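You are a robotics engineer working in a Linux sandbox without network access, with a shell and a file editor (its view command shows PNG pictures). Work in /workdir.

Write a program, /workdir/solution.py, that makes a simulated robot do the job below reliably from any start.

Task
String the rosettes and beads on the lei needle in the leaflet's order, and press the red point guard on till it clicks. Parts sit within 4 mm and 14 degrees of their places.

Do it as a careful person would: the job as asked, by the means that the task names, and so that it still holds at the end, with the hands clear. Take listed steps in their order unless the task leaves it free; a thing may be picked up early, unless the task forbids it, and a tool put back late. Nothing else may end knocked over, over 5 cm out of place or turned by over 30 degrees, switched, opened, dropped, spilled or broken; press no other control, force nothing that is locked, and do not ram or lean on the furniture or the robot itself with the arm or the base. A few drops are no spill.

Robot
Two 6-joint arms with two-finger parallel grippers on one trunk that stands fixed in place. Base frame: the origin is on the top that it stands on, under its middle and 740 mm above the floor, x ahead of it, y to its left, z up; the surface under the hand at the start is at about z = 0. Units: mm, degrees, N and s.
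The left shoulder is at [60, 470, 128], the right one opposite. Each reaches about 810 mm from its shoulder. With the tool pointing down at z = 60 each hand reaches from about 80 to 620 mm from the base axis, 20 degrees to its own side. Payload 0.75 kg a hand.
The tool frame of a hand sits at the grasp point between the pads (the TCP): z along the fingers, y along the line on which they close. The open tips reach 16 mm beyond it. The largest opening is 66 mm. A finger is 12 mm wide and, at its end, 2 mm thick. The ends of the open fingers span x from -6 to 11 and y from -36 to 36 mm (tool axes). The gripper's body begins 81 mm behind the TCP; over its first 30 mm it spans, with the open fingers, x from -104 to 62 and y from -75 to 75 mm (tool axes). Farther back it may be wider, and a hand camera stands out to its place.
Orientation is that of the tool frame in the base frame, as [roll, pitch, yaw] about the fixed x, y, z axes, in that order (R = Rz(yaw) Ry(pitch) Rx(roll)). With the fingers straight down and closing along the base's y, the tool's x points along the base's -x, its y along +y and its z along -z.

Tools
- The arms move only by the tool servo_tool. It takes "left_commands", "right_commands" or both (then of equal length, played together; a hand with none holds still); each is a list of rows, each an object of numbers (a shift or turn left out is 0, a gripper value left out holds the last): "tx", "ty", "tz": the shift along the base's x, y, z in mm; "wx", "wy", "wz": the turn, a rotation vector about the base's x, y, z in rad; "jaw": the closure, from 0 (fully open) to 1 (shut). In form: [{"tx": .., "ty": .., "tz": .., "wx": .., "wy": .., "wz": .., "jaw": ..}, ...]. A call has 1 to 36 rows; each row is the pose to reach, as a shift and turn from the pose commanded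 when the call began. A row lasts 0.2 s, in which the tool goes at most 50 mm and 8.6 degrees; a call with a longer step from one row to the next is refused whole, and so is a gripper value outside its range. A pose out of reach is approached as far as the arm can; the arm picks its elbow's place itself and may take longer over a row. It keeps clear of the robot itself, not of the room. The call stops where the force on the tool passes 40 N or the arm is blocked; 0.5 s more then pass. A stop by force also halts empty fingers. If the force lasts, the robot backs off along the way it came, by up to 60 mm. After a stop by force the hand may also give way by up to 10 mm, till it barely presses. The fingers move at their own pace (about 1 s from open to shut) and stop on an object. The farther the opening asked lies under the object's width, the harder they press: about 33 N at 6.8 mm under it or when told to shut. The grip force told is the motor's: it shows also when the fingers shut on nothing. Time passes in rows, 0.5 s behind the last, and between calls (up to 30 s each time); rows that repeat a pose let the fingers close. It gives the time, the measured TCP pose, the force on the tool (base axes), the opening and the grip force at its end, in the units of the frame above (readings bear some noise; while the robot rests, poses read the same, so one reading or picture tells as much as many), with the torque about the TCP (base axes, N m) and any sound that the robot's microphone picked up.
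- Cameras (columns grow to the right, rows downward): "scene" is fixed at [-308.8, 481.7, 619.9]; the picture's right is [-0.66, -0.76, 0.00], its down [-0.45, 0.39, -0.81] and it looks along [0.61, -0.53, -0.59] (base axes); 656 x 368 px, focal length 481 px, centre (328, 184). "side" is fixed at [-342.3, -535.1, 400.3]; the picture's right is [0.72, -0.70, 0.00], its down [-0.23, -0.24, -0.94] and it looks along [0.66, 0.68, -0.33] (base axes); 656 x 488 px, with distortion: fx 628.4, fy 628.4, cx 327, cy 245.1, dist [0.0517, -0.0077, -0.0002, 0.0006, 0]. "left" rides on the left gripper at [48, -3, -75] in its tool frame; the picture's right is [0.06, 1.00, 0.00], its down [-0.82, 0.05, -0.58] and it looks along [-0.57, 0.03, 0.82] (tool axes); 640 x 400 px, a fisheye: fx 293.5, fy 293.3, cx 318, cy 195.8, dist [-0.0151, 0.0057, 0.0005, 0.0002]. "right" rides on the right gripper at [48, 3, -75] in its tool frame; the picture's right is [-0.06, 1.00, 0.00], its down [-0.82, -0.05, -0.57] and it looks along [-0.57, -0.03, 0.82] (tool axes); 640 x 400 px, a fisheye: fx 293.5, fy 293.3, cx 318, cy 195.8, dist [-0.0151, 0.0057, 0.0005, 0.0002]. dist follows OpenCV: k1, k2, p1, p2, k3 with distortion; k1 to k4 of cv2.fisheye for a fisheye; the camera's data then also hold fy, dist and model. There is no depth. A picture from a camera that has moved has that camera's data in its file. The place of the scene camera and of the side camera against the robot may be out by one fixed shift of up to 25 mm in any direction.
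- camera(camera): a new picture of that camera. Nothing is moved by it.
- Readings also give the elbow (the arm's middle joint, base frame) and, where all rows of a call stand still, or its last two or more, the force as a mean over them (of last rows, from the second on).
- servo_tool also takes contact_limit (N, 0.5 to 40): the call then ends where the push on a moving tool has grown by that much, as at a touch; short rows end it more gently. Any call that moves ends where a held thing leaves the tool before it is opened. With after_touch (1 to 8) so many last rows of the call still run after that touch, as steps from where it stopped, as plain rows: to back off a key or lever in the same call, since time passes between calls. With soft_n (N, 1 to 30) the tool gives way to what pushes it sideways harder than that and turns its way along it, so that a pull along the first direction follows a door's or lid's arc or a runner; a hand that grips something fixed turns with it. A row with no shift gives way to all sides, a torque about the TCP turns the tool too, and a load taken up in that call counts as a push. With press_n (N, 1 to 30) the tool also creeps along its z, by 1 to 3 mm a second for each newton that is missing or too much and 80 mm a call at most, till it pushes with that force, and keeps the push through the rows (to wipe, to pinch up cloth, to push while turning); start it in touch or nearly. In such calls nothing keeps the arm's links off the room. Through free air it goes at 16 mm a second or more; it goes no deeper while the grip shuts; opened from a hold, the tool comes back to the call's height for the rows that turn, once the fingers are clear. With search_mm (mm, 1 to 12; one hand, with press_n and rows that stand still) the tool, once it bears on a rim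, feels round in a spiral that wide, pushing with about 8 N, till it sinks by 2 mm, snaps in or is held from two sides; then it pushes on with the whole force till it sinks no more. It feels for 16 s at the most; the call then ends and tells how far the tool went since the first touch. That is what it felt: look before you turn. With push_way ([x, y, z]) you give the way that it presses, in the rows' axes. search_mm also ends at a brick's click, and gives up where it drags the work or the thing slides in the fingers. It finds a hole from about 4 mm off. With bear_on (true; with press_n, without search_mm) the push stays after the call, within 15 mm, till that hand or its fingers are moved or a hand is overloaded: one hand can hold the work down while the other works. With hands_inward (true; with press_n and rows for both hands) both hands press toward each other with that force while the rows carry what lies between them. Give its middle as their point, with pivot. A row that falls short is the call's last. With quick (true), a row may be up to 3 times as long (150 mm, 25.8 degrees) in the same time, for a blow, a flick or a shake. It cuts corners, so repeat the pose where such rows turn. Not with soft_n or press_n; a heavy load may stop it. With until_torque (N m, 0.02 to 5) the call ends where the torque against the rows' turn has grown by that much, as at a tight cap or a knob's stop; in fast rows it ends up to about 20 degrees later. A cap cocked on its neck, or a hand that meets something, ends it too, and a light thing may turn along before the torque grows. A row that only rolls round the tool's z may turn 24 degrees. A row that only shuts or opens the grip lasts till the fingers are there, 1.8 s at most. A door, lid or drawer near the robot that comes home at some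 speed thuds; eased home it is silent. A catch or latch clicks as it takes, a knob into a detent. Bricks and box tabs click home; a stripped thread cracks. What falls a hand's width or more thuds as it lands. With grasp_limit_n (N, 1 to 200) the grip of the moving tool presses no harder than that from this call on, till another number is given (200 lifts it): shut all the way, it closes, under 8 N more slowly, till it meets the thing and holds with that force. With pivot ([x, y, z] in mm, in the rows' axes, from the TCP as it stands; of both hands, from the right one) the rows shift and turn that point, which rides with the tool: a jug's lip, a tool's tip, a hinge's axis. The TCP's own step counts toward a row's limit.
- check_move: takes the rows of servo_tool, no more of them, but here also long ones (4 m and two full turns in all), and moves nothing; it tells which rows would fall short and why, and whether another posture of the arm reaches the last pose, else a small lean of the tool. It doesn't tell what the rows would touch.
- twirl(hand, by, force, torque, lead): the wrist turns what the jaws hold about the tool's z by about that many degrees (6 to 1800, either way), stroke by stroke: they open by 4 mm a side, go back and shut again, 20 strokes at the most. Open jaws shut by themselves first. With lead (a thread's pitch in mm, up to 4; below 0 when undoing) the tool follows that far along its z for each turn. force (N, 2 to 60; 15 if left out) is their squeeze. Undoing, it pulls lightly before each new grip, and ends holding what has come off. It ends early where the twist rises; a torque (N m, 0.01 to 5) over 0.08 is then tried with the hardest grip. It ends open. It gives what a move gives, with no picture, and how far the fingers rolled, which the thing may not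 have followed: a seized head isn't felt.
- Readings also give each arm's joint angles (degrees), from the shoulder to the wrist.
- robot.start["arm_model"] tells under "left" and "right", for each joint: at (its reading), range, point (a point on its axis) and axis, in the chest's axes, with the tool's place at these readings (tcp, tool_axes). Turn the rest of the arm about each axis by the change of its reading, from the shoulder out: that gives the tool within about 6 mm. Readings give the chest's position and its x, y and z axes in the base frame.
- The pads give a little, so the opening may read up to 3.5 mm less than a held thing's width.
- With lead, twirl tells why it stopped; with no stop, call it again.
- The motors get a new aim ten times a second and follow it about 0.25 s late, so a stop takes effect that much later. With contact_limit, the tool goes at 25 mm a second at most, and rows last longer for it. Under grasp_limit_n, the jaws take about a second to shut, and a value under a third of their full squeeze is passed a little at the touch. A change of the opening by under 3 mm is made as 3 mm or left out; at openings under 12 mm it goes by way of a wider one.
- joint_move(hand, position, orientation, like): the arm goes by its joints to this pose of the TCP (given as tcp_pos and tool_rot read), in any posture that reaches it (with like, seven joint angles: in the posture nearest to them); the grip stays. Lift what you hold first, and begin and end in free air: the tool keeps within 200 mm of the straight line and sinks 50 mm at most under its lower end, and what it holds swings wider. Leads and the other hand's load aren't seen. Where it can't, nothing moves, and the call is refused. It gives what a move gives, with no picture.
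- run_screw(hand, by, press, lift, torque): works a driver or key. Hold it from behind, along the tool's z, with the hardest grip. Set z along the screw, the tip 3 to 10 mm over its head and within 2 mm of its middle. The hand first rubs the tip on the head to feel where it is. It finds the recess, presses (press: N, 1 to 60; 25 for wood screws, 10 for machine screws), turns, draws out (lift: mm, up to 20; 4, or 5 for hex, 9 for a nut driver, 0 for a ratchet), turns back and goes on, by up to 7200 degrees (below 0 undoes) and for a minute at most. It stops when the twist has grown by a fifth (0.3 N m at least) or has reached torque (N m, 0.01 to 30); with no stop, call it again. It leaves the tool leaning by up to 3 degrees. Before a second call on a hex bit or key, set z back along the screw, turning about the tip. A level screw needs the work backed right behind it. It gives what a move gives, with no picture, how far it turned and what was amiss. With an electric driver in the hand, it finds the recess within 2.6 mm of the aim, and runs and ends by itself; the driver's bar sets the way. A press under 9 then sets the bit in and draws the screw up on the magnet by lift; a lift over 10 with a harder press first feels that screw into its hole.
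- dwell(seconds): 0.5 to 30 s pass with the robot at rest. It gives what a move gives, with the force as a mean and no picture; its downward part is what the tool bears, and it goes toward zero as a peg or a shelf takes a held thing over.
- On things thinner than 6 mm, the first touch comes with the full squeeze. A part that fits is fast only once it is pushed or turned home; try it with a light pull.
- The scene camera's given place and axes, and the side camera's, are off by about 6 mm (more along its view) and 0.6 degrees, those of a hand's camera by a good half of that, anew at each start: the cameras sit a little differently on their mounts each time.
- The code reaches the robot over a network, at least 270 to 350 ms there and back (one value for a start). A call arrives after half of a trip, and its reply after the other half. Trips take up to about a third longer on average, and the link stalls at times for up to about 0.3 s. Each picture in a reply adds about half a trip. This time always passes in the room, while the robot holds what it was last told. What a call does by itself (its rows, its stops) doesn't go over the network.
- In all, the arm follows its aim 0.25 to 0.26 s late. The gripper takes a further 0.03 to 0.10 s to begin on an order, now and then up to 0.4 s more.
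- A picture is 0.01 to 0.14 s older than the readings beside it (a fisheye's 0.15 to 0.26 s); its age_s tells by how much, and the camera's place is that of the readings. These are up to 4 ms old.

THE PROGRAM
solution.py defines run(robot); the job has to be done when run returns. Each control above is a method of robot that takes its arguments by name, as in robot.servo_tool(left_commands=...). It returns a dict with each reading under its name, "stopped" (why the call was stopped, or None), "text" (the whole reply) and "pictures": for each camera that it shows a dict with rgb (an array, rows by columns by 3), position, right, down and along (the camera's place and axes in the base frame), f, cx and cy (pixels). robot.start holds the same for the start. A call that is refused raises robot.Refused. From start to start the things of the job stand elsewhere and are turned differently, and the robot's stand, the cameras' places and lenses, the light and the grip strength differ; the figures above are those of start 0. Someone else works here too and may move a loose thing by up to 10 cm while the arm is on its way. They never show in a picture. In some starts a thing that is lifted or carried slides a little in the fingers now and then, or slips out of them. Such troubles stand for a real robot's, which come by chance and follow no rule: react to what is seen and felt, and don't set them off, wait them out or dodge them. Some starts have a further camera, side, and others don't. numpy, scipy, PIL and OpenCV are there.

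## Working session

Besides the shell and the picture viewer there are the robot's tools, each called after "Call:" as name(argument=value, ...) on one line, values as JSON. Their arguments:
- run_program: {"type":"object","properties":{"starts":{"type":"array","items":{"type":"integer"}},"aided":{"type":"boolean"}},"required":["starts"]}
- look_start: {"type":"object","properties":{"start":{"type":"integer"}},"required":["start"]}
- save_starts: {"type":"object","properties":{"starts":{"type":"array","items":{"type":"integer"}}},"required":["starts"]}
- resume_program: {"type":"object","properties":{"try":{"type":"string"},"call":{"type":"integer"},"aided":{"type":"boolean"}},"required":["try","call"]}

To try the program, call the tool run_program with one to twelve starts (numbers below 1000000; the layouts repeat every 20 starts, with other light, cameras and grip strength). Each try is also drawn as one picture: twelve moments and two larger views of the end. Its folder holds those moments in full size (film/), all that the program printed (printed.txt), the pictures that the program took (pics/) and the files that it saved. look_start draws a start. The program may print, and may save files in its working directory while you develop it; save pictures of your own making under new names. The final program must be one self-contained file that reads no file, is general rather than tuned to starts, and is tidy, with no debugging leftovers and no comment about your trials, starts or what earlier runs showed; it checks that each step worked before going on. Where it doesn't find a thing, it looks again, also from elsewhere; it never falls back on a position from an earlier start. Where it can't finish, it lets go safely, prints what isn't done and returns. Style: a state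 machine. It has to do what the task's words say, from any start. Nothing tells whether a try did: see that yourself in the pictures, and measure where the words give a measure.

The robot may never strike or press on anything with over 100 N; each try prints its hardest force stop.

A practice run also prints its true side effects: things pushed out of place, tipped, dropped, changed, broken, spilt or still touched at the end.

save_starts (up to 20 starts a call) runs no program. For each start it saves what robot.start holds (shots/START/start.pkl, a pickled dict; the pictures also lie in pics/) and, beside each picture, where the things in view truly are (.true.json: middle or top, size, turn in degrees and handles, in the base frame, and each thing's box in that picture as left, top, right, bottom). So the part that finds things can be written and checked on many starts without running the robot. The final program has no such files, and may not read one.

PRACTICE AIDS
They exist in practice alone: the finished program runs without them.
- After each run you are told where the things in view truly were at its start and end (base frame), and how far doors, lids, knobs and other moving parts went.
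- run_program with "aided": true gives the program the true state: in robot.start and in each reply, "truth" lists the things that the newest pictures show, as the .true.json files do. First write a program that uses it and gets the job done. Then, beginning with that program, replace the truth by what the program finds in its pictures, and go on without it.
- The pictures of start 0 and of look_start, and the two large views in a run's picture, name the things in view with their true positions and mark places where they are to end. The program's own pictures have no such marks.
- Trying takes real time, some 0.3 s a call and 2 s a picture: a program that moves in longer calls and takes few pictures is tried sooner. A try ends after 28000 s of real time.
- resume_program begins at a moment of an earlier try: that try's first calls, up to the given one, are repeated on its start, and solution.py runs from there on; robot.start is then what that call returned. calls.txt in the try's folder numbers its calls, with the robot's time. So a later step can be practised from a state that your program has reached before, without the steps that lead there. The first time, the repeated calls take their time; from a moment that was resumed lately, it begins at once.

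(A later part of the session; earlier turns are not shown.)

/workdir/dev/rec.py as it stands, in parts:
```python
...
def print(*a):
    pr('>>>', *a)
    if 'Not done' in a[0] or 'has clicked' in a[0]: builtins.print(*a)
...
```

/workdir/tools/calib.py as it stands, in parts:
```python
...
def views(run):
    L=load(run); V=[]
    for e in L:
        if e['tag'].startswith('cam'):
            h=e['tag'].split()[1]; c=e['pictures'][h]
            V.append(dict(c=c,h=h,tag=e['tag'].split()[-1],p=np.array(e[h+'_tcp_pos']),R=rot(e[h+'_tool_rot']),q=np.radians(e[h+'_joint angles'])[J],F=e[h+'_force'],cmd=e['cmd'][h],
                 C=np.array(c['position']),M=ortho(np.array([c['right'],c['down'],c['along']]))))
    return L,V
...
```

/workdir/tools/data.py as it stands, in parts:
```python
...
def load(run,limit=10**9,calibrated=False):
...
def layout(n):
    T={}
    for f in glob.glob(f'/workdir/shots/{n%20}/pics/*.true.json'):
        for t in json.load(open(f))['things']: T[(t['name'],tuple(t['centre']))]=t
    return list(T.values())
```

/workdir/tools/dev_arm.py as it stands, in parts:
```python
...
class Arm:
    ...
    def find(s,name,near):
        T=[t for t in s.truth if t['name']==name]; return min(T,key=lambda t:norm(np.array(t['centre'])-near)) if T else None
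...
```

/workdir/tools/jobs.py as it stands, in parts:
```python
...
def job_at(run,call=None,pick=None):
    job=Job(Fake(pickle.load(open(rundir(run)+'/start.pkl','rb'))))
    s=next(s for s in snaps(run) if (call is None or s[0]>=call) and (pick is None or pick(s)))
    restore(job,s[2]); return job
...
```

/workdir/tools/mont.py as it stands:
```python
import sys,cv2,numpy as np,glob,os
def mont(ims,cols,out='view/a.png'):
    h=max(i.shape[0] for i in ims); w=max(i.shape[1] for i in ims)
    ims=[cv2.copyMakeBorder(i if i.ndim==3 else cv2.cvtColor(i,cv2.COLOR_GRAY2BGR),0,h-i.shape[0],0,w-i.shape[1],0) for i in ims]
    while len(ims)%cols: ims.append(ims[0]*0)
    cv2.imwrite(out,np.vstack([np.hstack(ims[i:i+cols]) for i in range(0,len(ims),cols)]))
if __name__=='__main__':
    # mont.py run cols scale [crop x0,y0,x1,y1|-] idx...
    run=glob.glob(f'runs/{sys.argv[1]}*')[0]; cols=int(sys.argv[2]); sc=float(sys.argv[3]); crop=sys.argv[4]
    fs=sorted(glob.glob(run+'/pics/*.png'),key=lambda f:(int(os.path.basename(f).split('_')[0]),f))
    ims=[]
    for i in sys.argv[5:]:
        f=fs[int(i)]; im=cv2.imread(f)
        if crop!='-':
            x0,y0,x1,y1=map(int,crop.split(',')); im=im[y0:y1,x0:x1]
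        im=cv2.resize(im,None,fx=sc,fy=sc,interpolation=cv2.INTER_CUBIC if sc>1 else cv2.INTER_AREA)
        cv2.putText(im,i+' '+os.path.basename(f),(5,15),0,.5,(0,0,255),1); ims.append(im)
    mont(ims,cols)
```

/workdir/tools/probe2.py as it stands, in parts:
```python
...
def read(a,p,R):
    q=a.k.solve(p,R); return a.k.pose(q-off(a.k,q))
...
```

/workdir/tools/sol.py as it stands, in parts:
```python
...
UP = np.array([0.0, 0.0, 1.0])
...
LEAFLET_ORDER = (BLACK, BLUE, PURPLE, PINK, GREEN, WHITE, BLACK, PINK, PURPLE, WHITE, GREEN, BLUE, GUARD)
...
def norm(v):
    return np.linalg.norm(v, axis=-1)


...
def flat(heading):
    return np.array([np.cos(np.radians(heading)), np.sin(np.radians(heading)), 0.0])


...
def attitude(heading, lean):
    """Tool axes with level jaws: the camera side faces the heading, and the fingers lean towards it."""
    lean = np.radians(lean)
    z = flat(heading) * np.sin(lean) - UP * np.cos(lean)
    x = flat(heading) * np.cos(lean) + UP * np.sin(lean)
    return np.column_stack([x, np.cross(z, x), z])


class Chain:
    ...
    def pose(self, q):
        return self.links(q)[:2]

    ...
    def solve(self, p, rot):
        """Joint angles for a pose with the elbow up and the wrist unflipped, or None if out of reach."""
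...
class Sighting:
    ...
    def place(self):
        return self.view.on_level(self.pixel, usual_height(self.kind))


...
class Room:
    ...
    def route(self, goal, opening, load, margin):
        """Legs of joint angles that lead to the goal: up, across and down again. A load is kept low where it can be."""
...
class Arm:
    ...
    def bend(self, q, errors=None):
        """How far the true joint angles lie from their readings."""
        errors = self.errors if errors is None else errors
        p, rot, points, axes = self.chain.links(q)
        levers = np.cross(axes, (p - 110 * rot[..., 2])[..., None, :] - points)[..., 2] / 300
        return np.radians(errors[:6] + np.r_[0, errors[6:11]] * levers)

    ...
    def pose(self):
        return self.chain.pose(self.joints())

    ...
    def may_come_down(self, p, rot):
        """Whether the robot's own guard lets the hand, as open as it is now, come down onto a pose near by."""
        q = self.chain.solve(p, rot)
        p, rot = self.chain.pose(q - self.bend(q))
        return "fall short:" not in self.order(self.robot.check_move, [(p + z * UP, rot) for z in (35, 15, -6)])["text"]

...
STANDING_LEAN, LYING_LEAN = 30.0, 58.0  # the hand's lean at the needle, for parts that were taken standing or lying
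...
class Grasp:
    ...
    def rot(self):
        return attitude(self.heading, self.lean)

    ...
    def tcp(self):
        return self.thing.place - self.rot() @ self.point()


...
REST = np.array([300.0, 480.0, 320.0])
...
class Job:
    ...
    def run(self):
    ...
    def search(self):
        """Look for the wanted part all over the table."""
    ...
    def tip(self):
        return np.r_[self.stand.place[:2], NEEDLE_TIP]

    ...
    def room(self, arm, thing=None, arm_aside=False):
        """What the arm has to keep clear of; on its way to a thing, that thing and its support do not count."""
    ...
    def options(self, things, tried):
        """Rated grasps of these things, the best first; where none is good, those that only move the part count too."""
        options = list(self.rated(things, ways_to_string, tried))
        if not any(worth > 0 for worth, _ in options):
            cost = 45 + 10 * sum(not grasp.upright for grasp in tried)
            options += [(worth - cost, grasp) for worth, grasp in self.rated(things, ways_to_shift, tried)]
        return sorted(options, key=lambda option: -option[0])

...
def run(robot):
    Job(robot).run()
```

View /workdir/runs/037_start127/film.png

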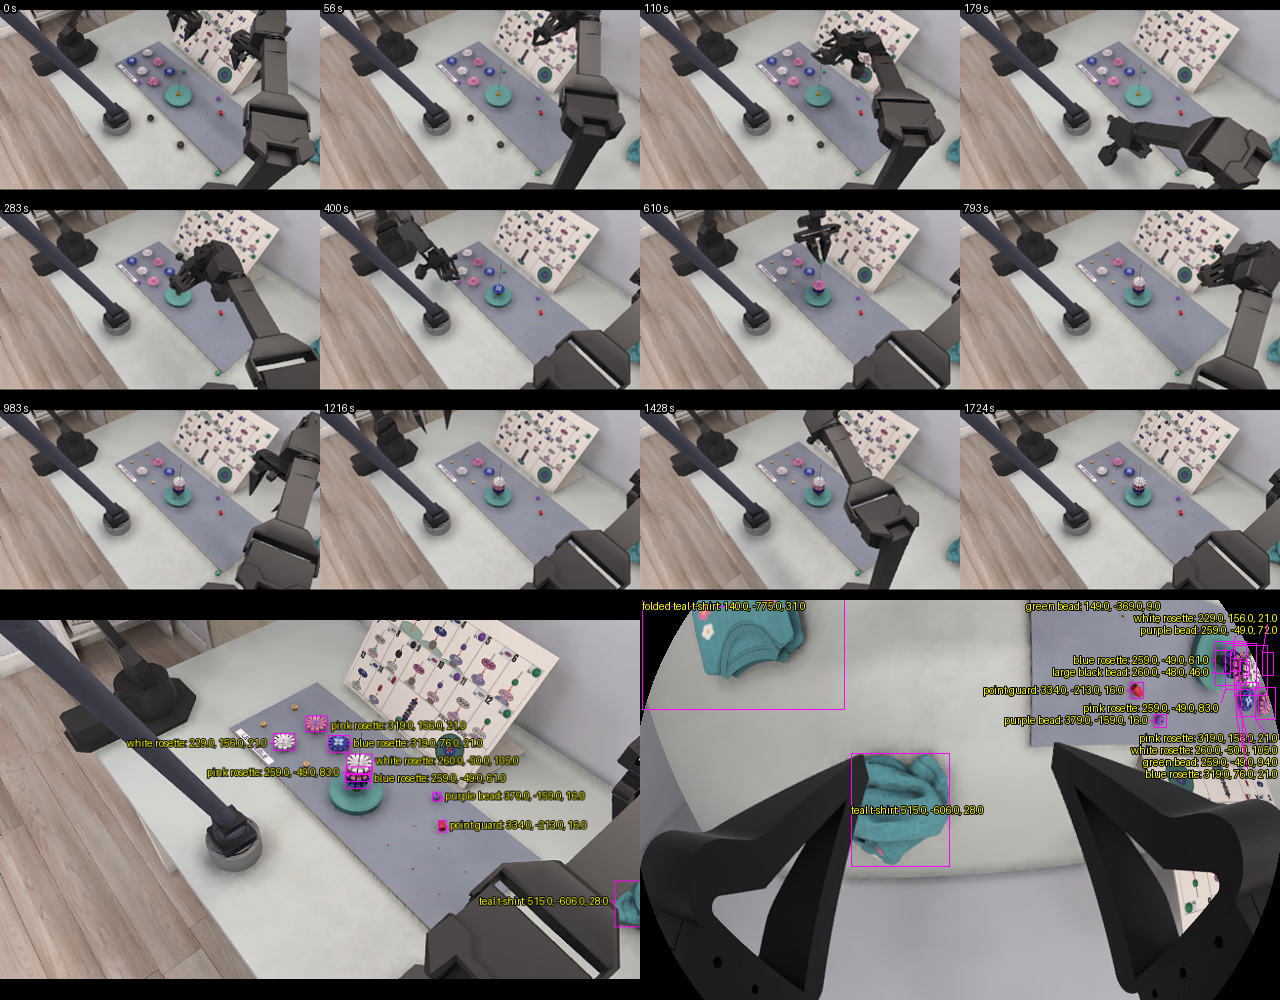

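View /workdir/runs/037_start125/film.png

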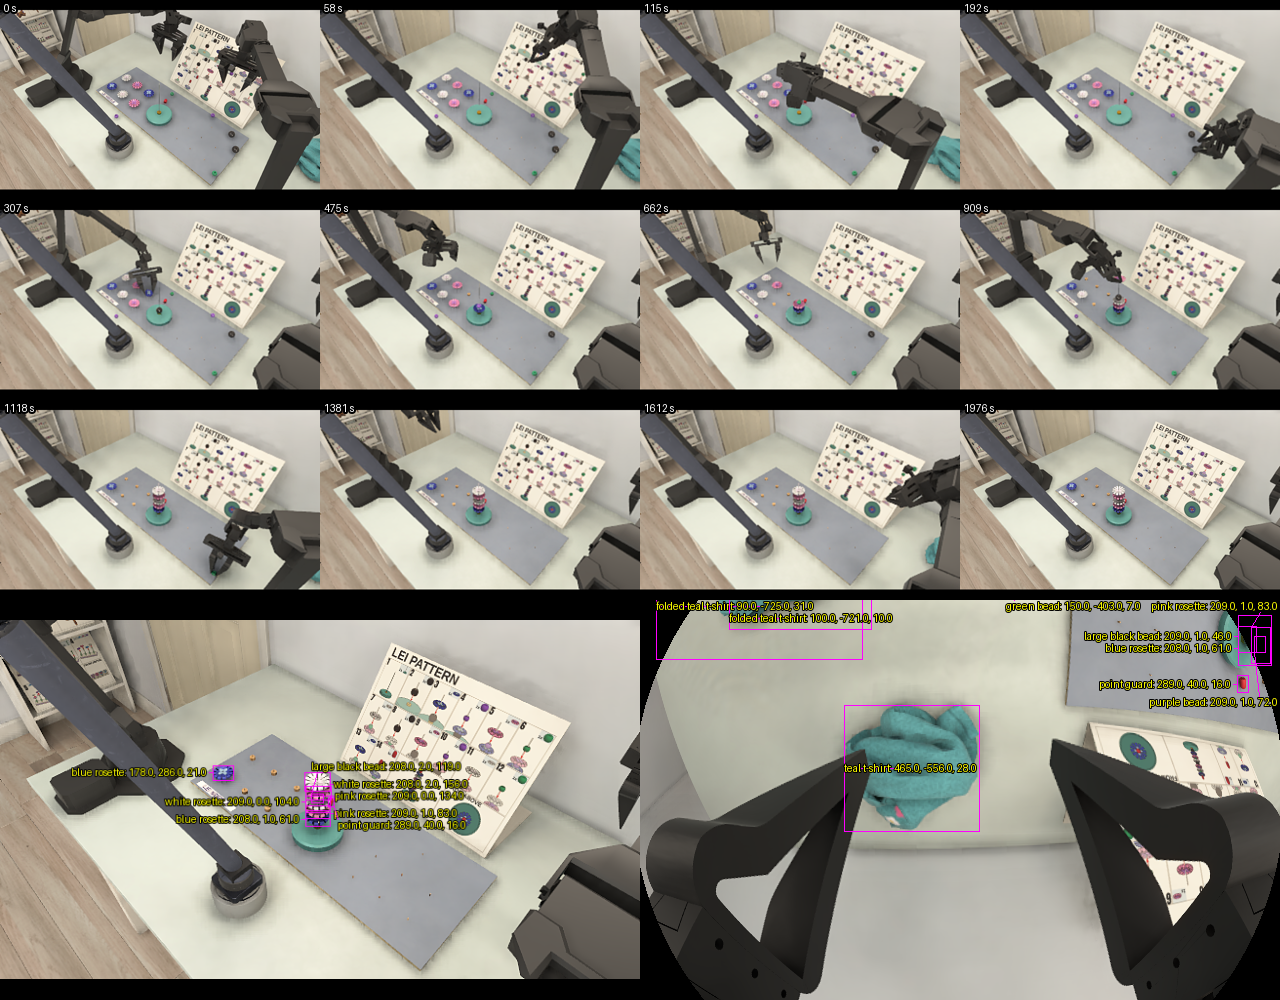

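```bash
cd /workdir && cat tools/data.py | head -60; cat tools/jobs.py; cat dev/hard.py; ls dev tools
```

```text
import sys,pickle,glob,os,json
sys.path.insert(0,'/workdir/tools'); sys.path.insert(0,'/workdir')
import sol; from sol import *
from mont import mont
np.set_printoptions(suppress=True,linewidth=200,precision=2)
class Fake:
    class Refused(Exception): pass
    def __init__(s,start): s.start=start
def rundir(run): return sorted(glob.glob(f'/workdir/runs/{run}*'))[0] if not os.path.isdir(f'/workdir/runs/{run}') else f'/workdir/runs/{run}'
def load(run,limit=10**9,calibrated=False):
    d=rundir(run); robot=Fake(pickle.load(open(d+'/start.pkl','rb'))); arms={h:Arm(robot,h) for h in HANDS}; views=[]
    with open(d+'/views.pkl','rb') as f:
        while len(views)<limit:
            try: r=pickle.load(f)
            except EOFError: break
            a=arms[r['hand']]; a.q=r['q']; a.width=r['width']; r['pic']['rgb']=cv2.imdecode(r['pic']['rgb'],1)
            if calibrated: a.errors=r['errors']
            v=View(a,r['pic']); v.truth=r['truth']; v.tag=r['tag']; v.note=r['note']; v.index=len(views); views.append(v)
    return robot,arms,views
def bgr(v): return np.ascontiguousarray(v.rgb[...,::-1])
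def label(im,t): cv2.putText(im,str(t),(5,15),0,.5,(0,0,255),1); return im
def layout(n):
    T={}
    for f in glob.glob(f'/workdir/shots/{n%20}/pics/*.true.json'):
        for t in json.load(open(f))['things']: T[(t['name'],tuple(t['centre']))]=t
    return list(T.values())
import sys; sys.path.insert(0,'/workdir/tools')
from data import *
src=open('/workdir/dev/rec.py').read(); exec(src[src.index('def restore'):src.index('def dump_start')])
def snaps(run):
    S=[]
    with open(rundir(run)+'/job.pkl','rb') as f:
        while True:
            try: S.append(pickle.load(f))
            except EOFError: break
    return S
def job_at(run,call=None,pick=None):
    job=Job(Fake(pickle.load(open(rundir(run)+'/start.pkl','rb'))))
    s=next(s for s in snaps(run) if (call is None or s[0]>=call) and (pick is None or pick(s)))
    restore(job,s[2]); return job
def why(room,p,rot,opening,rise=HOVER):
    chain=room.arm.chain; q=chain.solve(p,rot)
    if q is None: return 'no ik'
    path=room.rise(q,p[2]+rise); gaps=room.gaps(path,opening); tips,rots=chain.pose(path)
    return 'q%s rise %.0f fingers %.1f(%d) body %.1f(%d) merit %s'%(np.degrees(q).round(),tips[-1,2]-p[2],gaps[:,FINGERS].min(),gaps[:,FINGERS].min(0).argmin(),gaps[:,BODY].min(),gaps[:,BODY].min(0).argmin(),merit(room,p,rot,opening))
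def run(robot):
    global LEAFLET_ORDER
    dump_start(robot); t = time.time()
    table = [((70, -5), 6), ((102, -334), 10), ((401, 155), 12), ((389, -106), 12), ((149, -369), 10)]
    T = [np.array(x['centre'][:2]) for x in robot.start['truth'] if 'bead' in x['name'] or 'guard' in x['name']]
    import json, glob
    L = {}
    for n in range(20):
        L[n] = [np.array(x['centre'][:2]) for f in glob.glob(f'/workdir/shots/{n}/pics/*.true.json') for x in json.load(open(f))['things'] if 'bead' in x['name'] or 'guard' in x['name']]
    n = min(L, key=lambda n: sum(min(norm(a - b) for b in L[n]) for a in T))
    spot, index = next((np.array(p), i) for p, i in table if any(norm(p - b) < 6 for b in L[n]))
    top = COLLAR_TOP + sum(2 * k.half for k in LEAFLET_ORDER[:index]); kind = LEAFLET_ORDER[index]; LEAFLET_ORDER = (kind,)
    pr('layout', n, kind.name, spot, top)
    room, options = Job.room, Job.options
    def fake_room(self, arm, thing=None, arm_aside=False):
        r = room(self, arm, thing, arm_aside)
        if len(self.stations) == 2: r.posts = np.vstack([r.posts, (*self.stand.place[:2], 24, top)])
        return r
    Job.room = fake_room
    others = [b for b in L[n] if norm(b - spot) > 8]
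    choose = Job.choose
    def pick(self):
        for th in self.loose:
            if th.kind is kind and any(norm(th.place[:2] - b) < 18 for b in others): th.kind = replace(kind, name='other')
        return choose(self) if self.strung == 0 or kind is GUARD else self.finish
    Job.choose = pick
    note_ = Job.take_note
    def take_note(self, found, least=2): return note_(self, [s for s in found if all(norm(s.place()[:2] - b) > 22 for b in others)], least)
    Job.take_note = take_note
    Job(robot).run(); pr('real time %.0f cpu %.0f' % (time.time() - t, time.process_time()))
dev:
exp1.py
exp2.py
exp3.py
exp4.py
exp5.py
exp6.py
exp7.py
gather.py
hard.py
part.py
rec.py
res.py
resume.txt
survey.py

tools:
__pycache__
build.py
calfit.py
calfit2.py
calib.py
crops.py
data.py
dev_arm.py
ed.py
jobs.py
lib.py
log.sh
mont.py
probe2.py
probe_base.py
remeasure.py
replan.py
resurvey.py
sol.py
summ.py
truepose.py
```

```bash
cd /workdir && python3 - <<'E'
import json,glob
for f in sorted(glob.glob('runs/037_start127/pics/*.json'))[28:42]:
    d=json.load(open(f)); print(f[-14:], [round(x) for x in d['position']], [round(x,2) for x in d['along']])
E
grep -h "stations" runs/036_start87/out.txt | cut -c1-400
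```

```text
068_right.json [270, -25, 317] [-0.13, 0.32, -0.94]
/072_left.json [159, 32, 348] [0.0, 0.08, -1.0]
/075_left.json [235, -35, 340] [-0.01, 0.1, -1.0]
/077_left.json [272, -46, 340] [-0.01, 0.1, -1.0]
/079_left.json [266, -82, 340] [-0.01, 0.09, -1.0]
/081_left.json [230, -76, 330] [-0.02, 0.11, -0.99]
/084_left.json [239, -36, 323] [-0.14, -0.34, -0.93]
/086_left.json [275, -43, 329] [-0.13, -0.35, -0.93]
/088_left.json [268, -78, 329] [-0.13, -0.35, -0.93]
/091_left.json [233, -73, 322] [-0.13, -0.34, -0.93]
098_right.json [85, -184, 162] [-0.09, 0.01, -1.0]
100_right.json [84, -245, 160] [-0.08, -0.0, -1.0]
105_right.json [122, -220, 145] [-0.09, -0.0, -1.0]
127_right.json [121, -112, 155] [0.04, -0.09, -0.99]
    stations [(np.float64(105.0), array([256.54, -47.21,  20.23]), {30.0: array([256.16, -48.01, 197.  ]), 58.0: array([256.07, -46.94, 197.  ])}), (np.float64(-105.0), array([256.42, -47.03,  19.87]), {30.0: array([257.58, -45.46, 197.  ]), 58.0: array([257.57, -46.14, 197.  ])})]
```

```bash
cd /workdir && cat > /tmp/drops.py <<'E'
import sys,re; sys.path.insert(0,'/workdir/tools')
from data import *
for d in sorted(glob.glob('/workdir/runs/0[23][0-9]_*')):
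    if not os.path.exists(d+'/out.txt') or os.path.basename(d)<'024': continue
    L=open(d+'/out.txt').read().split('\n'); ev=[]
    for i,l in enumerate(L):
        m=re.search(r'call (\d+) heard (\w+) stopped .*held thing left.* at \[(.*)\]',l)
        if m:
            k=next((re.search(r'The (.*) has slipped',x) for x in L[i:i+5] if 'has slipped' in x),None)
            if k: ev.append((int(m[1]),np.array(m[3].split(),float),k[1]))
    if not ev: continue
    R=[]
    with open(d+'/views.pkl','rb') as f:
        while True:
            try: r=pickle.load(f)
            except EOFError: break
            R.append((r['call'],r['truth']))
    for call,p,name in ev:
        before=[np.array(t['centre']) for c,T in R if c<call for t in T or [] if name in t['name']]
        stand=[np.array(t['centre']) for c,T in R for t in T or [] if 'needle stand' in t['name']][0]
        new=next(((t['centre'],t['tilt']) for c,T in R if c>call for t in T or [] if name in t['name'] and min(norm(t['centre']-b) for b in before)>2.5 and t['centre'][2]<40),None)
        print(os.path.basename(d)[:11].ljust(12),name.ljust(13),'at',p.round(),'from needle',(p-stand)[:2].round(),'->',new and (new[0],new[1]),'rolled',new and round(float(norm(np.array(new[0])[:2]-p[:2]))))
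E
timeout 550 python3 /tmp/drops.py; cat tools/probe_base.py | head -40; cat dev/resume.txt; cat dev/res.py
```

```text
024_start12  point guard   at [260.  42. 255.] from needle [ 0. -8.] -> ([228.0, -54.0, 16.0], 90) rolled 101
024_start7   point guard   at [ 216. -134.  190.] from needle [-44. -84.] -> ([261.0, -114.0, 16.0], 90) rolled 49
025_start21  blue rosette  at [311.  24.  49.] from needle [ 51. 124.] -> ([333.0, 7.0, 20.0], 19) rolled 28
025_start27  pink rosette  at [265. -35. 210.] from needle [ 5. 15.] -> None rolled None
025_start33  green bead    at [ 284. -231.  239.] from needle [ -26. -131.] -> ([-230.0, 224.0, -731.0], 82) rolled 686
025_start34  green bead    at [ 110. -191.  148.] from needle [ -50. -191.] -> ([76.0, -263.0, 16.0], 0) rolled 80
030_start24  black bead    at [ 122. -124.   75.] from needle [-88. -74.] -> ([76.0, -127.0, 11.0], 180) rolled 46
030_start24  black bead    at [ 219. -178.  239.] from needle [   9. -128.] -> ([238.0, -225.0, 20.0], 0) rolled 50
030_start31  point guard   at [305. -78. 277.] from needle [ 95. -78.] -> ([346.0, -71.0, 16.0], 90) rolled 42
030_start35  white rosette at [271. 270.  91.] from needle [-39. 220.] -> ([270.0, 260.0, 23.0], 29) rolled 10
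030_start35  white rosette at [276. 261.  85.] from needle [-34. 211.] -> ([266.0, 260.0, 22.0], 26) rolled 10
030_start38  white rosette at [262. 293. 106.] from needle [ 52. 293.] -> ([257.0, 292.0, 22.0], 26) rolled 5
030_start47  purple bead   at [170.  92.  75.] from needle [-90. 142.] -> ([172.0, 122.0, 16.0], 0) rolled 30
030_start47  pink rosette  at [292. 145.  82.] from needle [ 32. 195.] -> ([305.0, 152.0, 21.0], 23) rolled 15
032_start37  black bead    at [ 263. -216.   74.] from needle [  53. -216.] -> ([283.0, -229.0, 22.0], 45) rolled 24
032_start37  white rosette at [253. 290.  97.] from needle [ 43. 290.] -> ([258.0, 288.0, 22.0], 26) rolled 5
035_start44  green bead    at [ 222. -185.  124.] from needle [  12. -135.] -> ([209.0, -186.0, 16.0], 0) rolled 13
036_start57  black bead    at [ 214. -135.  240.] from needle [   4. -135.] -> ([199.0, -94.0, 20.0], 180) rolled 44
036_start69  purple bead   at [343.  79.  97.] from needle [133.  29.] -> ([350.0, 82.0, 16.0], 0) rolled 7
import numpy as np, pickle, time, os
from scipy.spatial.transform import Rotation as Rot
LOG=[]; VERB=False
def rot(r): return Rot.from_euler('xyz',r,degrees=True).as_matrix()
DOWN=np.diag([-1.,1,-1])
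def Rz(a): return Rot.from_euler('z',a,degrees=True).as_matrix()
def Ry(a): return Rot.from_euler('y',a,degrees=True).as_matrix()
def Rx(a): return Rot.from_euler('x',a,degrees=True).as_matrix()
class P:
    def __init__(s,robot):
        s.r=robot; s.last=robot.start; s.cmd={}
        for h in('left','right'):
            s.cmd[h]=(np.array(robot.start[h+'_tcp_pos']),rot(robot.start[h+'_tool_rot']))
        s.log('start',robot.start)
    def log(s,tag,rep):
        d={k:v for k,v in rep.items() if k!='text'}
        d['tag']=tag; d['cmd']=dict(s.cmd); LOG.append(d)
    def pose(s,h): return np.array(s.last[h+'_tcp_pos']),rot(s.last[h+'_tool_rot'])
    def go(s,h,p,R,jaw=None,step=35,hold=1,**kw):
        p0,R0=s.cmd[h]; p=np.array(p,float)
        d=p-p0; w=Rot.from_matrix(R@R0.T).as_rotvec()
        n=int(max(1,np.ceil(np.linalg.norm(d)/step),np.ceil(np.degrees(np.linalg.norm(w))/7)))
        rows=[]
        for i in list(range(1,n+1))+[n]*hold:
            a=i/n
            row=dict(zip(('tx','ty','tz','wx','wy','wz'),[float(x) for x in np.r_[d*a,w*a]]))
            if jaw is not None: row['jaw']=jaw
            rows.append(row)
        rep=s.r.servo_tool(**{h+'_commands':rows},**kw)
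        s.cmd[h]=(p,R); s.last=rep; s.log('go '+h,rep)
        q,Q=s.pose(h)
        if VERB: print(h,rep["time_s"],"cmd",p.round(1),"err",(q-p).round(1),"F",rep[h+"_force"],"w",rep[h+"_grip_width"],rep["stopped"])
        return rep
    def cam(s,c,tag=''):
        rep=s.r.camera(camera=c); 
        d=dict(s.last); d.pop('truth',None); d.update(rep); s.log('cam '+c+' '+tag,d); return rep
    def save(s): pickle.dump(LOG,open('log.pkl','wb'))
runs/025_start21 14 37 0 0
def run(robot):
    d, call = open('/workdir/dev/resume.txt').read().split()[:2]; call = int(call); d = '/workdir/' + d
    st = pickle.load(open(d + '/start.pkl', 'rb')); pickle.dump(st, open('start.pkl', 'wb')); now = robot.start
    class R0: start = st
    job = Job(R0); snap = None
    with open(d + '/job.pkl', 'rb') as fh:
        while True:
            try: c, name, s = pickle.load(fh)
            except EOFError: break
            if c == call and snap is None: snap = name, s
    restore(job, snap[1]); CALLS[0] = call
    for a in job.arms:
        a.robot = robot; a.squeeze = 0
        if a.hand + '_tcp_pos' in now: _note(a, now)
    job.survey_, job.survey = job.survey, getattr(job, snap[0]); t = time.time()
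    job.run(); pr('real time %.0f cpu %.0f' % (time.time() - t, time.process_time()))
```

```bash
cd /workdir && cat tools/replan.py; python3 - <<'E'
import json,glob,sys
sys.path.insert(0,'tools')
for f in sorted(glob.glob('runs/037_start127/pics/*.json'))[42:48]:
    d=json.load(open(f)); print(f[-14:], [round(x) for x in d['position']])
from jobs import *
seen={}
for d in sorted(glob.glob('runs/03[026]_*')+glob.glob('runs/025_*')+glob.glob('runs/024_*'))[::-1]:
    n=int(d.split('start')[1])%20
    if n in seen or not os.path.exists(d+'/job.pkl'): continue
    try: j=job_at(os.path.basename(d),pick=lambda s:s[1]=='choose')
    except Exception as e: continue
    seen[n]=os.path.basename(d)
    print(n,seen[n],j.stand.place[:2].round(),[(a.hand,int(s.heading),s.lookout[:2].round().tolist()) for a,s in j.stations.items() if s])
print([seen[n] for n in sorted(seen)])
E
```

```text
import sys,time; sys.path.insert(0,'/workdir/tools')
from jobs import *
from multiprocessing import Pool
def one(run):
    job=job_at(run,pick=lambda s:s[1]=='choose'); out=[]; T=layout(int(run.split('start')[1])); t0=time.time()
    for a in job.arms: a.q=a.chain.solve(REST*[1,a.side,1],attitude(180,0))
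    if run.endswith('44'): job.loose.append(Thing(GREEN,np.array([112,-331,6.])))
    for t in job.loose:
        c=min((x for x in T if t.kind.name in x['name']),key=lambda x:norm(t.place-x['centre'])); t.place[2]=c['centre'][2]
        t.axis=UP if abs(c['tilt']-90)>45 else flat(c['yaw']-90)
    for k,kind in enumerate(LEAFLET_ORDER):
        job.strung=k; things=[t for t in job.loose if t.kind is kind]
        o=job.options(things,[])
        if not o: out.append('NONE:%s%s'%(kind.name,[t.place.round() for t in things])); continue
        w,g=o[0]; job.arm=g.arm; job.loose.remove(g.thing)
        if w<25 or not g.upright or g.lean not in (30,-32): out.append('%s %s h%.0f l%.0f u%s w%.0f'%(kind.name[:7],g.arm.hand[0],g.heading,g.lean,g.upright and int(g.upright),w))
    return '%s %.0fs %s'%(run[-2:],time.time()-t0,' | '.join(out))
if __name__=='__main__':
    with Pool(2) as p:
        for l in p.imap(one,sys.argv[1:]): print(l,flush=True)
129_right.json [150, -101, 152]
133_right.json [115, -64, 138]
151_right.json [160, -129, 323]
154_right.json [261, -49, 334]
173_right.json [261, -52, 280]
180_right.json [164, -129, 328]
19 036_start99 [213.  -5.] [('right', 30, [8.0, -134.0]), ('left', -30, [8.0, 134.0])]
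7 036_start87 [256. -47.] [('right', 105, [-100.0, -89.0]), ('left', -105, [-100.0, 89.0])]
4 036_start84 [213. -44.] [('right', 30, [8.0, -134.0]), ('left', -105, [-100.0, 89.0])]
18 036_start78 [210.  -3.] [('right', 30, [8.0, -134.0]), ('left', -30, [8.0, 134.0])]
16 036_start76 [207.  51.] [('right', 105, [-100.0, -89.0]), ('left', -30, [8.0, 134.0])]
9 036_start69 [204.  49.] [('right', 105, [-100.0, -89.0]), ('left', -30, [8.0, 134.0])]
17 036_start57 [205.  -0.] [('right', 30, [8.0, -134.0]), ('left', -30, [8.0, 134.0])]
12 036_start52 [259.  53.] [('right', 105, [-100.0, -89.0]), ('left', -105, [-100.0, 89.0])]
13 032_start53 [314. -97.] [('right', 15, [-27.0, -131.0])]
3 032_start43 [214.  52.] [('right', 105, [-100.0, -89.0]), ('left', -30, [8.0, 134.0])]
0 032_start40 [209.  52.] [('right', 105, [-100.0, -89.0]), ('left', -30, [8.0, 134.0])]
15 030_start35 [315.  53.] [('right', 30, [8.0, -134.0]), ('left', -15, [-27.0, 131.0])]
11 030_start31 [209.   0.] [('right', 30, [8.0, -134.0]), ('left', -30, [8.0, 134.0])]
8 030_start28 [259. -48.] [('right', 105, [-100.0, -89.0]), ('left', -105, [-100.0, 89.0])]
14 025_start34 [163.   1.] [('right', 120, [-74.0, -112.0]), ('left', -120, [-74.0, 112.0])]
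10 025_start30 [310.  50.] [('right', 30, [8.0, -134.0]), ('left', -15, [-27.0, 131.0])]
6 025_start26 [216.  49.] [('right', 105, [-100.0, -89.0]), ('left', -30, [8.0, 134.0])]
5 025_start25 [209.  -0.] [('right', 30, [8.0, -134.0]), ('left', -30, [8.0, 134.0])]
2 025_start22 [213.  -1.] [('right', 105, [-100.0, -89.0]), ('left', -105, [-100.0, 89.0])]
1 025_start21 [ 259. -101.] [('right', 105, [-100.0, -89.0]), ('left', -60, [-134.0, -8.0])]
['032_start40', '025_start21', '025_start22', '032_start43', '036_start84', '025_start25', '025_start26', '036_start87', '030_start28', '036_start69', '025_start30', '030_start31', '036_start52', '032_start53', '025_start34', '030_start35', '036_start76', '036_start57', '036_start78', '036_start99']
```

```bash
cd /workdir && cat > tools/routes.py <<'E'
import sys,time; sys.path.insert(0,'/workdir/tools')
from jobs import *
from multiprocessing import Pool
RUNS=['032_start40', '025_start21', '025_start22', '032_start43', '036_start84', '025_start25', '025_start26', '036_start87', '030_start28', '036_start69', '025_start30', '030_start31', '036_start52', '032_start53', '025_start34', '030_start35', '036_start76', '036_start57', '036_start78', '036_start99']
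def one(run):
    job=job_at(run,pick=lambda s:s[1]=='choose'); out=[]; T=layout(int(run.split('start')[1])); S=[]
    home={a:a.chain.solve(REST*[1,a.side,1],attitude(180,0)) for a in job.arms}
    for a in job.arms: a.q=home[a]
    for t in job.loose:
        c=min((x for x in T if t.kind.name in x['name']),key=lambda x:norm(t.place-x['centre'])); t.place[2]=c['centre'][2]
        t.axis=UP if abs(c['tilt']-90)>45 else flat(c['yaw']-90)
    if hasattr(job,'needle_approaches'):
        for a,s in job.stations.items():
            if s: _,s.heading,s.lookout,_=job.needle_approaches(a)[0]
    head=' '.join('%s%d%s'%(a.hand[0],s.heading,s.lookout[:2].round().astype(int).tolist()) for a,s in job.stations.items() if s)
    for k,kind in enumerate(LEAFLET_ORDER):
        job.strung=k; things=[t for t in job.loose if t.kind is kind]
        for a in job.arms: a.q=home[a]
        o=job.options(things,[])
        if not o: out.append('NONE'); continue
        w,g=o[0]; job.arm=a=g.arm; job.loose.remove(g.thing)
        if not g.upright: out.append(kind.name[:3]+':shift'); continue
        q=a.chain.solve(g.tcp()+25*UP,g.rot()); a.q=q-a.bend(q); st=job.stations[a]
        goal=a.chain.solve(job.tip()+st.lookout,attitude(st.heading,STANDING_LEAN)); width=46 if kind.form=='rosette' else 2*kind.radius
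        legs=job.room(a).route(goal,width,kind.radius-6,18.) or job.room(a).route(goal,width,kind.radius-6,6.)
        if legs is None: out.append(kind.name[:3]+':noroute'); continue
        P=a.chain.pose(np.vstack(legs))[0]; d=norm(np.diff(P[:,:2],axis=0)); high=d[P[1:,2]>120].sum()
        S.append((kind.form,d.sum(),high))
        if high>5: out.append('%s%s%s h%.0f hi%.0f z%.0f'%(kind.name[:3],a.hand[0].upper(),(g.thing.place-job.tip())[:2].round().astype(int).tolist(),g.heading,high,P[:,2].max()))
    return 'L%d %s: %s'%(int(run.split('start')[1])%20,head,' | '.join(out)),S
if __name__=='__main__':
    A=[]
    with Pool(2) as p:
        for l,S in p.imap(one,RUNS): print(l,flush=True); A+=S
    for f in ('bead','guard','rosette'):
        B=np.array([s[1:] for s in A if s[0]==f]); print(f,len(B),'mean path %.0f high %.0f share of routes high %.2f'%(*B.mean(0),(B[:,1]>5).mean()))
E
time timeout 570 python3 tools/routes.py
```

```text
L0 r105[-100, -89] l-30[8, 134]: greL[104, 32] h-105 hi131 z245 | whiL[59, 284] h-120 hi145 z245 | purL[177, 1] h-22 hi213 z302 | poiL[109, 84] h-36 hi116 z245
L1 r105[-100, -89] l-60[-134, -8]: bluL[-26, 285] h30 hi283 z245 | purR[135, 32] h82 hi264 z305 | pinL[-27, 126] h-60 hi169 z245 | whiL[66, 287] h-150 hi375 z285 | pinL[63, 205] h-150 hi300 z285 | whiL[-26, 205] h30 hi211 z245 | bluL[62, 125] h-150 hi259 z284 | poiR[83, 1] h-5 hi215 z291
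L2 r105[-100, -89] l-105[-100, 89]: greR[161, -96] h0 hi260 z285 | poi:shift
L3 r105[-100, -89] l-30[8, 134]: whiL[58, 284] h-120 hi144 z245 | greL[178, 1] h-30 hi208 z245 | poiR[66, -157] h35 hi170 z245
L4 r30[8, -134] l-105[-100, 89]: greR[116, 13] h90 hi174 z245 | NONE | NONE | poiL[103, -47] h62 hi251 z330
L5 r30[8, -134] l-30[8, 134]: greL[134, 47] h-90 hi142 z245 | whiL[63, 287] h-120 hi148 z245 | poiR[79, 37] h-58 hi187 z285
L6 r105[-100, -89] l-30[8, 134]: purL[152, 57] h-90 hi154 z245 | whiL[62, 288] h-120 hi149 z245 | poiR[31, -150] h17 hi137 z245
L7 r105[-100, -89] l-105[-100, 89]: purR[120, -109] h0 hi218 z285 | gre:shift | poi:shift
L8 r105[-100, -89] l-105[-100, 89]: 
L9 r105[-100, -89] l-30[8, 134]: purL[143, 13] h-90 hi174 z245 | whiL[61, 285] h-120 hi146 z245 | greL[81, 8] h-135 hi150 z285 | poi:shift
L10 r30[8, -134] l-15[-27, 131]: bluL[-30, 284] h-105 hi143 z245 | greL[101, 22] h-105 hi157 z245 | poi:shift
L11 r30[8, -134] l-30[8, 134]: whiL[61, 284] h-120 hi145 z245 | poiL[124, -34] h93 hi204 z291
L12 r105[-100, -89] l-105[-100, 89]: bla:shift
L13 r15[-27, -131]: bluR[59, 125] h15 hi269 z297 | pinR[-31, 124] h15 hi260 z314 | whiR[-31, 204] h15 hi344 z287 | pinR[59, 206] h30 hi338 z286 | purR[176, -50] h15 hi211 z245 | whi:shift | bluR[-32, 284] h52 hi384 z285 | poi:shift
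L14 r120[-74, -112] l-120[-74, 112]: poi:shift
L15 r30[8, -134] l-15[-27, 131]: bluL[-33, 284] h-105 hi143 z245 | purL[97, 46] h-105 hi138 z245 | whiL[57, 285] h-105 hi150 z245 | pinL[57, 206] h-105 hi94 z245 | poiR[48, -206] h94 hi74 z245
L16 r105[-100, -89] l-30[8, 134]: greL[120, 54] h-98 hi127 z245 | whiL[59, 284] h-120 hi145 z245 | poi:shift
L17 r30[8, -134] l-30[8, 134]: whiL[59, 284] h-120 hi145 z245 | purL[88, 1] h-112 hi156 z285 | poiR[151, -39] h-70 hi158 z245
L18 r30[8, -134] l-30[8, 134]: greL[127, 24] h-90 hi151 z245 | whiL[58, 284] h-120 hi145 z245 | blaL[-144, 46] h-158 hi171 z285 | poiL[62, -128] h59 hi268 z286
L19 r30[8, -134] l-30[8, 134]: purL[107, 29] h-98 hi133 z245 | greR[95, -10] h98 hi141 z245 | whiL[61, 283] h-120 hi144 z245 | blaR[-141, -4] h150 hi193 z285 | poiL[163, 61] h81 hi157 z245
bead 116 mean path 173 high 32 share of routes high 0.18
guard 13 mean path 193 high 149 share of routes high 0.85
rosette 119 mean path 143 high 44 share of routes high 0.21
real	3m28.775s
user	6m46.899s
sys	0m0.877s
```

```bash
cd /workdir && python3 - <<'E'
import json,glob,sys
sys.path.insert(0,'tools')
from data import *
F=sorted(glob.glob('runs/037_start125/pics/*_right.json'),key=lambda f:int(os.path.basename(f).split('_')[0]))[-40:]
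P=[(f,np.array(json.load(open(f))['position'])) for f in F]
P.sort(key=lambda x:norm(x[1][:2]-[150,-403]))
print([(f[-16:],p.round()) for f,p in P[:6]])
ims=[cv2.imread(P[i][0].replace('.json','.png')) for i in (0,5)]
cv2.imwrite('view/base.png',np.hstack(ims))
E
cat tools/probe2.py | head -50; grep -n "" dev/exp7.py | head -40
```

```text
[('/1068_right.json', array([ 172., -393.,  378.])), ('s/984_right.json', array([ 173., -349.,  378.])), ('/1001_right.json', array([ 236., -420.,  378.])), ('/1070_right.json', array([ 243., -357.,  386.])), ('/1017_right.json', array([ 237., -325.,  376.])), ('s/933_right.json', array([ 266., -357.,  377.]))]
import sys; sys.path.insert(0,'/workdir/tools')
from dev_arm import *
X=np.array([0.27,0.75,-0.22,-1.15,1.1,2.25]); G=np.array([0,0.56,0.37,-0.5,-1.48,-0.24])
def off(k,q):
    p,R,P,A=k.links(q); c=p-R[:,2]*110; return np.radians(X+G*np.cross(A,c-P)[:,2]/300)
def true(a): return a.k.pose(a.q+off(a.k,a.q))
def read(a,p,R):
    q=a.k.solve(p,R); return a.k.pose(q-off(a.k,q))
def shift(a,d,n=1,**kw):
    p,R=a.k.pose(a.aim); a.play([a.k.follow(p+np.array(d)*(i+1)/n,R,a.aim) for i in range(n)],**kw)
def creep(a,p,tol=.5,n=10,**kw):
    for i in range(n):
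        e=p-true(a)[0]
        if norm(e[:2])<tol and abs(e[2])<2*tol: break
        shift(a,e*(1 if norm(e)>2 else .8),int(norm(e)/5)+1,**kw)
    pr('   creep',i,p-true(a)[0])
def pick(L,name,c,g,w,Rp,force):
    c=np.array(c,float); g=np.array(g,float); p=c-Rp@g-[2,0,0]
    L.go(*read(L,np.r_[p[:2],260],Rp),jaw=max(0,1-(w+16)/66)); L.go(*read(L,p+[0,0,30],Rp)); L.settle(*read(L,p+[0,0,20],Rp),tol=1.5,n=3); L.cam()
    creep(L,p+[0,0,6],1.); creep(L,p,.6); L.cam()
    L.jaw(1,grasp_limit_n=force); pr(name,'grip',L.w,L.rep['left_gripper_force'],L.F); L.cam(); pr(L.find(name,c))
    for i in range(3): shift(L,[0,0,8],2); pr('  w',L.w,L.rep['left_gripper_force'])
    L.go(*read(L,np.r_[p[:2],260],Rp)); pr('  w',L.w,L.rep['left_gripper_force'])
def held(L,g): p,R=true(L); return p+R@g
def measure(L,name,tip,R,g,h=30):
    gs=[]
    for d in ([-25,20,h],[25,20,h+5],[0,35,h],[0,0,h+10],[3.3,1.4,h],[-1.5,-2.3,h-3]):
        L.go(*read(L,tip+d-R@g,R)); L.cam(); p,Q=true(L); gs.append(Q.T@(np.array(L.find(name,tip)['centre'])-p))
    pr('g',np.mean(gs,0),np.std(gs,0)); return np.mean(gs,0)
def attempt(L,name,tip,R,g,half,depth=10):
    L.go(*read(L,tip+[0,0,half+28]-R@g,R))
    tr=[]
    for i in range(30):
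        e=tip-held(L,g); gap=-e[2]-half
        if gap<-depth: break
        dz=-min(5,max(1.5,gap*.4)); z0=held(L,g)[2]
        shift(L,[e[0]*.7,e[1]*.7,dz]); e=held(L,g)-tip; tr.append(np.r_[e[:2],e[2]-half,L.F])
        if len(tr)>4 and gap<2 and tr[-4][2]-tr[-1][2]<1.5: break
    pr(np.array(tr).T.round(1)); L.cam(); pr('   ',[(L.find(n,tip)['centre'],L.find(n,tip)['tilt']) for n in(name,'needle stand')])
    return tr[-1][2]<-depth+1
1:import re
2:def run(robot):
3:    job = Job(robot); out = []
4:    job.rest(job.arms[0]); arm = job.arms[1]
5:    def probe(tag, places, rot, opening):
6:        q = arm.chain.solve(places[0], rot)
7:        if q is None: return
8:        down = Room(arm, None, [], []).rise(q, 200)[::-1][::3]
9:        P, R = arm.chain.pose(np.vstack([np.linspace(arm.q, down[0], 8)[1:], down[1:]]))
10:        poses = list(zip(P, R)) + [(p, rot) for p in places]
11:        try: text = arm.order(robot.check_move, poses, None)['text']
12:        except Trouble as e: text = 'REFUSED %s' % e
13:        out.append((tag, len(P), np.array(places), rot, opening, text))
14:    for opening in (0, 36, 66):
15:        job.go(arm, np.array([200., -120, 280]), attitude(150, 15), opening); arm.set_opening(opening)
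16:        for heading in (180, 165, 150, 135, 120, 90, -150):
17:            for lean in (15, 30, 45):
18:                probe(('trunk', heading, lean), [np.array([x, 0, 14.]) for x in np.arange(106, 47, -3)], attitude(heading, lean), opening)
19:        for heading in (180, -165, -150, -135):
20:            for lean in (15, 30, 45):
21:                probe(('base', heading, lean), [np.array([104, y, 14.]) for y in np.arange(-290, -370, -4)], attitude(heading, lean), opening)
22:    job.go(arm, np.array([200., -180, 280]), attitude(30, -15), 36); arm.set_opening(36)
23:    for heading in (-60, -30, 0, 30, 60):
24:        for lean in (-15, -30, -45):
25:            probe(('trunk', heading, lean), [np.array([x, 0, 14.]) for x in np.arange(135, 39, -5)], attitude(heading, lean), 36)
26:            probe(('base', heading, lean), [np.array([104, y, 14.]) for y in np.arange(-260, -380, -6)], attitude(heading, lean), 36)
27:    pickle.dump(out, open('chk.pkl', 'wb'))
```

View /workdir/view/base.png

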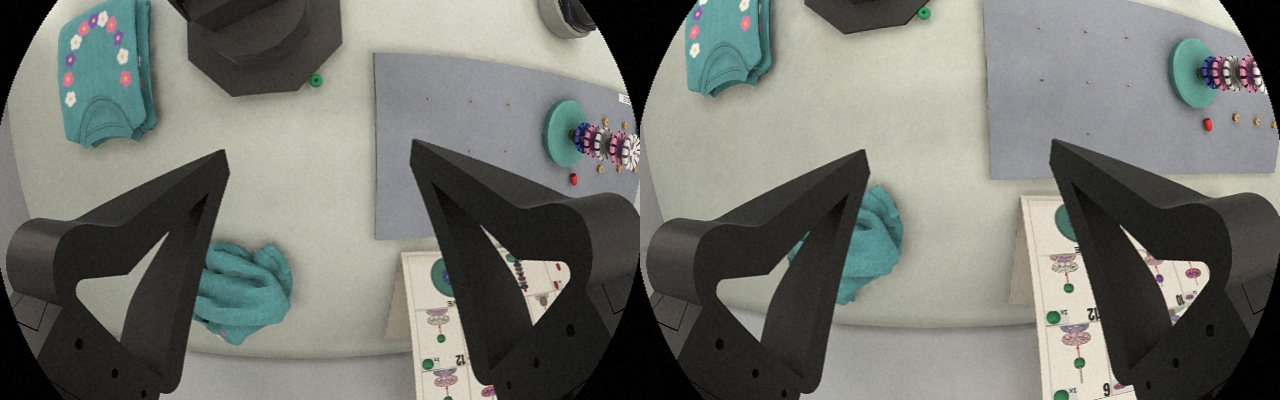

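```bash
cd /workdir && ls runs/*/chk.pkl; python3 - <<'E'
import sys,re; sys.path.insert(0,'tools')
from data import *
f=sorted(glob.glob('runs/*/chk.pkl'))[-1]; O=pickle.load(open(f,'rb'))
n=0
for tag,k,places,rot,op,text in O:
    if tag[0]!='base': continue
    if n<1: print(text[:700]); n+=1
    m=re.search(r'rows? (\d+)',text[text.find('fall short'):]) if 'fall short:' in text else None
    if m:
        i=int(m[1])-k-1; p=places[max(i-1,0)]
        print(tag[1:],op,'last ok',p[:2] if i>0 else None,'r',round(float(norm(p[:2]-[60,-470]))), re.search(r'row \d+: ([^;]*)',text)[1][:40] if re.search(r'row \d+: ([^;]*)',text) else '')
    else: print(tag[1:],op,'all ok')
E
```

```text
runs/031_start24/chk.pkl
runs/033_start39/chk.pkl
runs/034_start39/chk.pkl
right hand would fall short: row 27, 28, 29, 30, 31 (row 27: the arm would meet the robot's body; short by 6.0 mm and 0.0 degrees; no clear posture reaches the last pose from here)
(180, 15) 0 last ok [ 104. -346.] r 132 the arm would meet the robot's body
(180, 30) 0 last ok [ 104. -318.] r 158 the arm would meet the robot's body
(180, 45) 0 last ok [ 104. -318.] r 158 the arm would meet the robot's body
(-165, 15) 0 last ok [ 104. -342.] r 135 the arm would meet the robot's body
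(-165, 30) 0 last ok [ 104. -350.] r 128 the arm would meet the robot's body
(-165, 45) 0 last ok [ 104. -354.] r 124 the arm would meet the robot's body
(-150, 15) 0 last ok [ 104. -342.] r 135 the arm would meet the robot's body
(-150, 30) 0 last ok [ 104. -350.] r 128 the arm would meet the robot's body
(-150, 45) 0 last ok [ 104. -358.] r 120 the arm would meet the robot's body
(-135, 15) 0 last ok [ 104. -346.] r 132 the arm would meet the robot's body
(-135, 30) 0 last ok [ 104. -358.] r 120 the arm would meet the robot's body
(-135, 45) 0 last ok [ 104. -362.] r 117 the arm would meet the robot's body
(180, 15) 36 last ok [ 104. -326.] r 151 the arm would meet the robot's body
(180, 30) 36 last ok [ 104. -318.] r 158 the arm would meet the robot's body
(180, 45) 36 last ok [ 104. -318.] r 158 the arm would meet the robot's body
(-165, 15) 36 last ok [ 104. -326.] r 151 the arm would meet the robot's body
(-165, 30) 36 last ok [ 104. -330.] r 147 the arm would meet the robot's body
(-165, 45) 36 last ok [ 104. -338.] r 139 the arm would meet the robot's body
(-150, 15) 36 last ok [ 104. -326.] r 151 the arm would meet the robot's body
(-150, 30) 36 last ok [ 104. -338.] r 139 the arm would meet the robot's body
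(-150, 45) 36 last ok [ 104. -346.] r 132 the arm would meet the robot's body
(-135, 15) 36 last ok [ 104. -334.] r 143 the arm would meet the robot's body
(-135, 30) 36 last ok [ 104. -346.] r 132 the arm would meet the robot's body
(-135, 45) 36 last ok [ 104. -350.] r 128 the arm would meet the robot's body
(180, 15) 66 last ok [ 104. -310.] r 166 the arm would meet the robot's body
(180, 30) 66 last ok [ 104. -314.] r 162 the arm would meet the robot's body
(180, 45) 66 last ok [ 104. -314.] r 162 the arm would meet the robot's body
(-165, 15) 66 last ok [ 104. -310.] r 166 the arm would meet the robot's body
(-165, 30) 66 last ok [ 104. -318.] r 158 the arm would meet the robot's body
(-165, 45) 66 last ok [ 104. -326.] r 151 the arm would meet the robot's body
(-150, 15) 66 last ok [ 104. -318.] r 158 the arm would meet the robot's body
(-150, 30) 66 last ok [ 104. -326.] r 151 the arm would meet the robot's body
(-150, 45) 66 last ok [ 104. -334.] r 143 the arm would meet the robot's body
(-135, 15) 66 last ok [ 104. -330.] r 147 the arm would meet the robot's body
(-135, 30) 66 last ok [ 104. -342.] r 135 the arm would meet the robot's body
(-135, 45) 66 last ok [ 104. -342.] r 135 the arm would meet the robot's body
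(-60, -15) 36 last ok [ 104. -314.] r 162 the arm would meet the robot's body
(-30, -15) 36 last ok [ 104. -314.] r 162 the arm would meet the robot's body
(-30, -30) 36 last ok [ 104. -284.] r 191 the arm would meet the robot's body
(-30, -45) 36 last ok [ 104. -278.] r 197 the arm would meet the robot's body
(0, -15) 36 last ok [ 104. -326.] r 151 the arm would meet the robot's body
(0, -30) 36 last ok [ 104. -326.] r 151 the arm would meet the robot's body
(0, -45) 36 last ok [ 104. -326.] r 151 the arm would meet the robot's body
(30, -15) 36 last ok [ 104. -332.] r 145 the arm would meet the robot's body
(30, -30) 36 last ok [ 104. -338.] r 139 the arm would meet the robot's body
(30, -45) 36 last ok [ 104. -350.] r 128 the arm would meet the robot's body
(60, -15) 36 last ok [ 104. -350.] r 128 the arm would meet the robot's body
```

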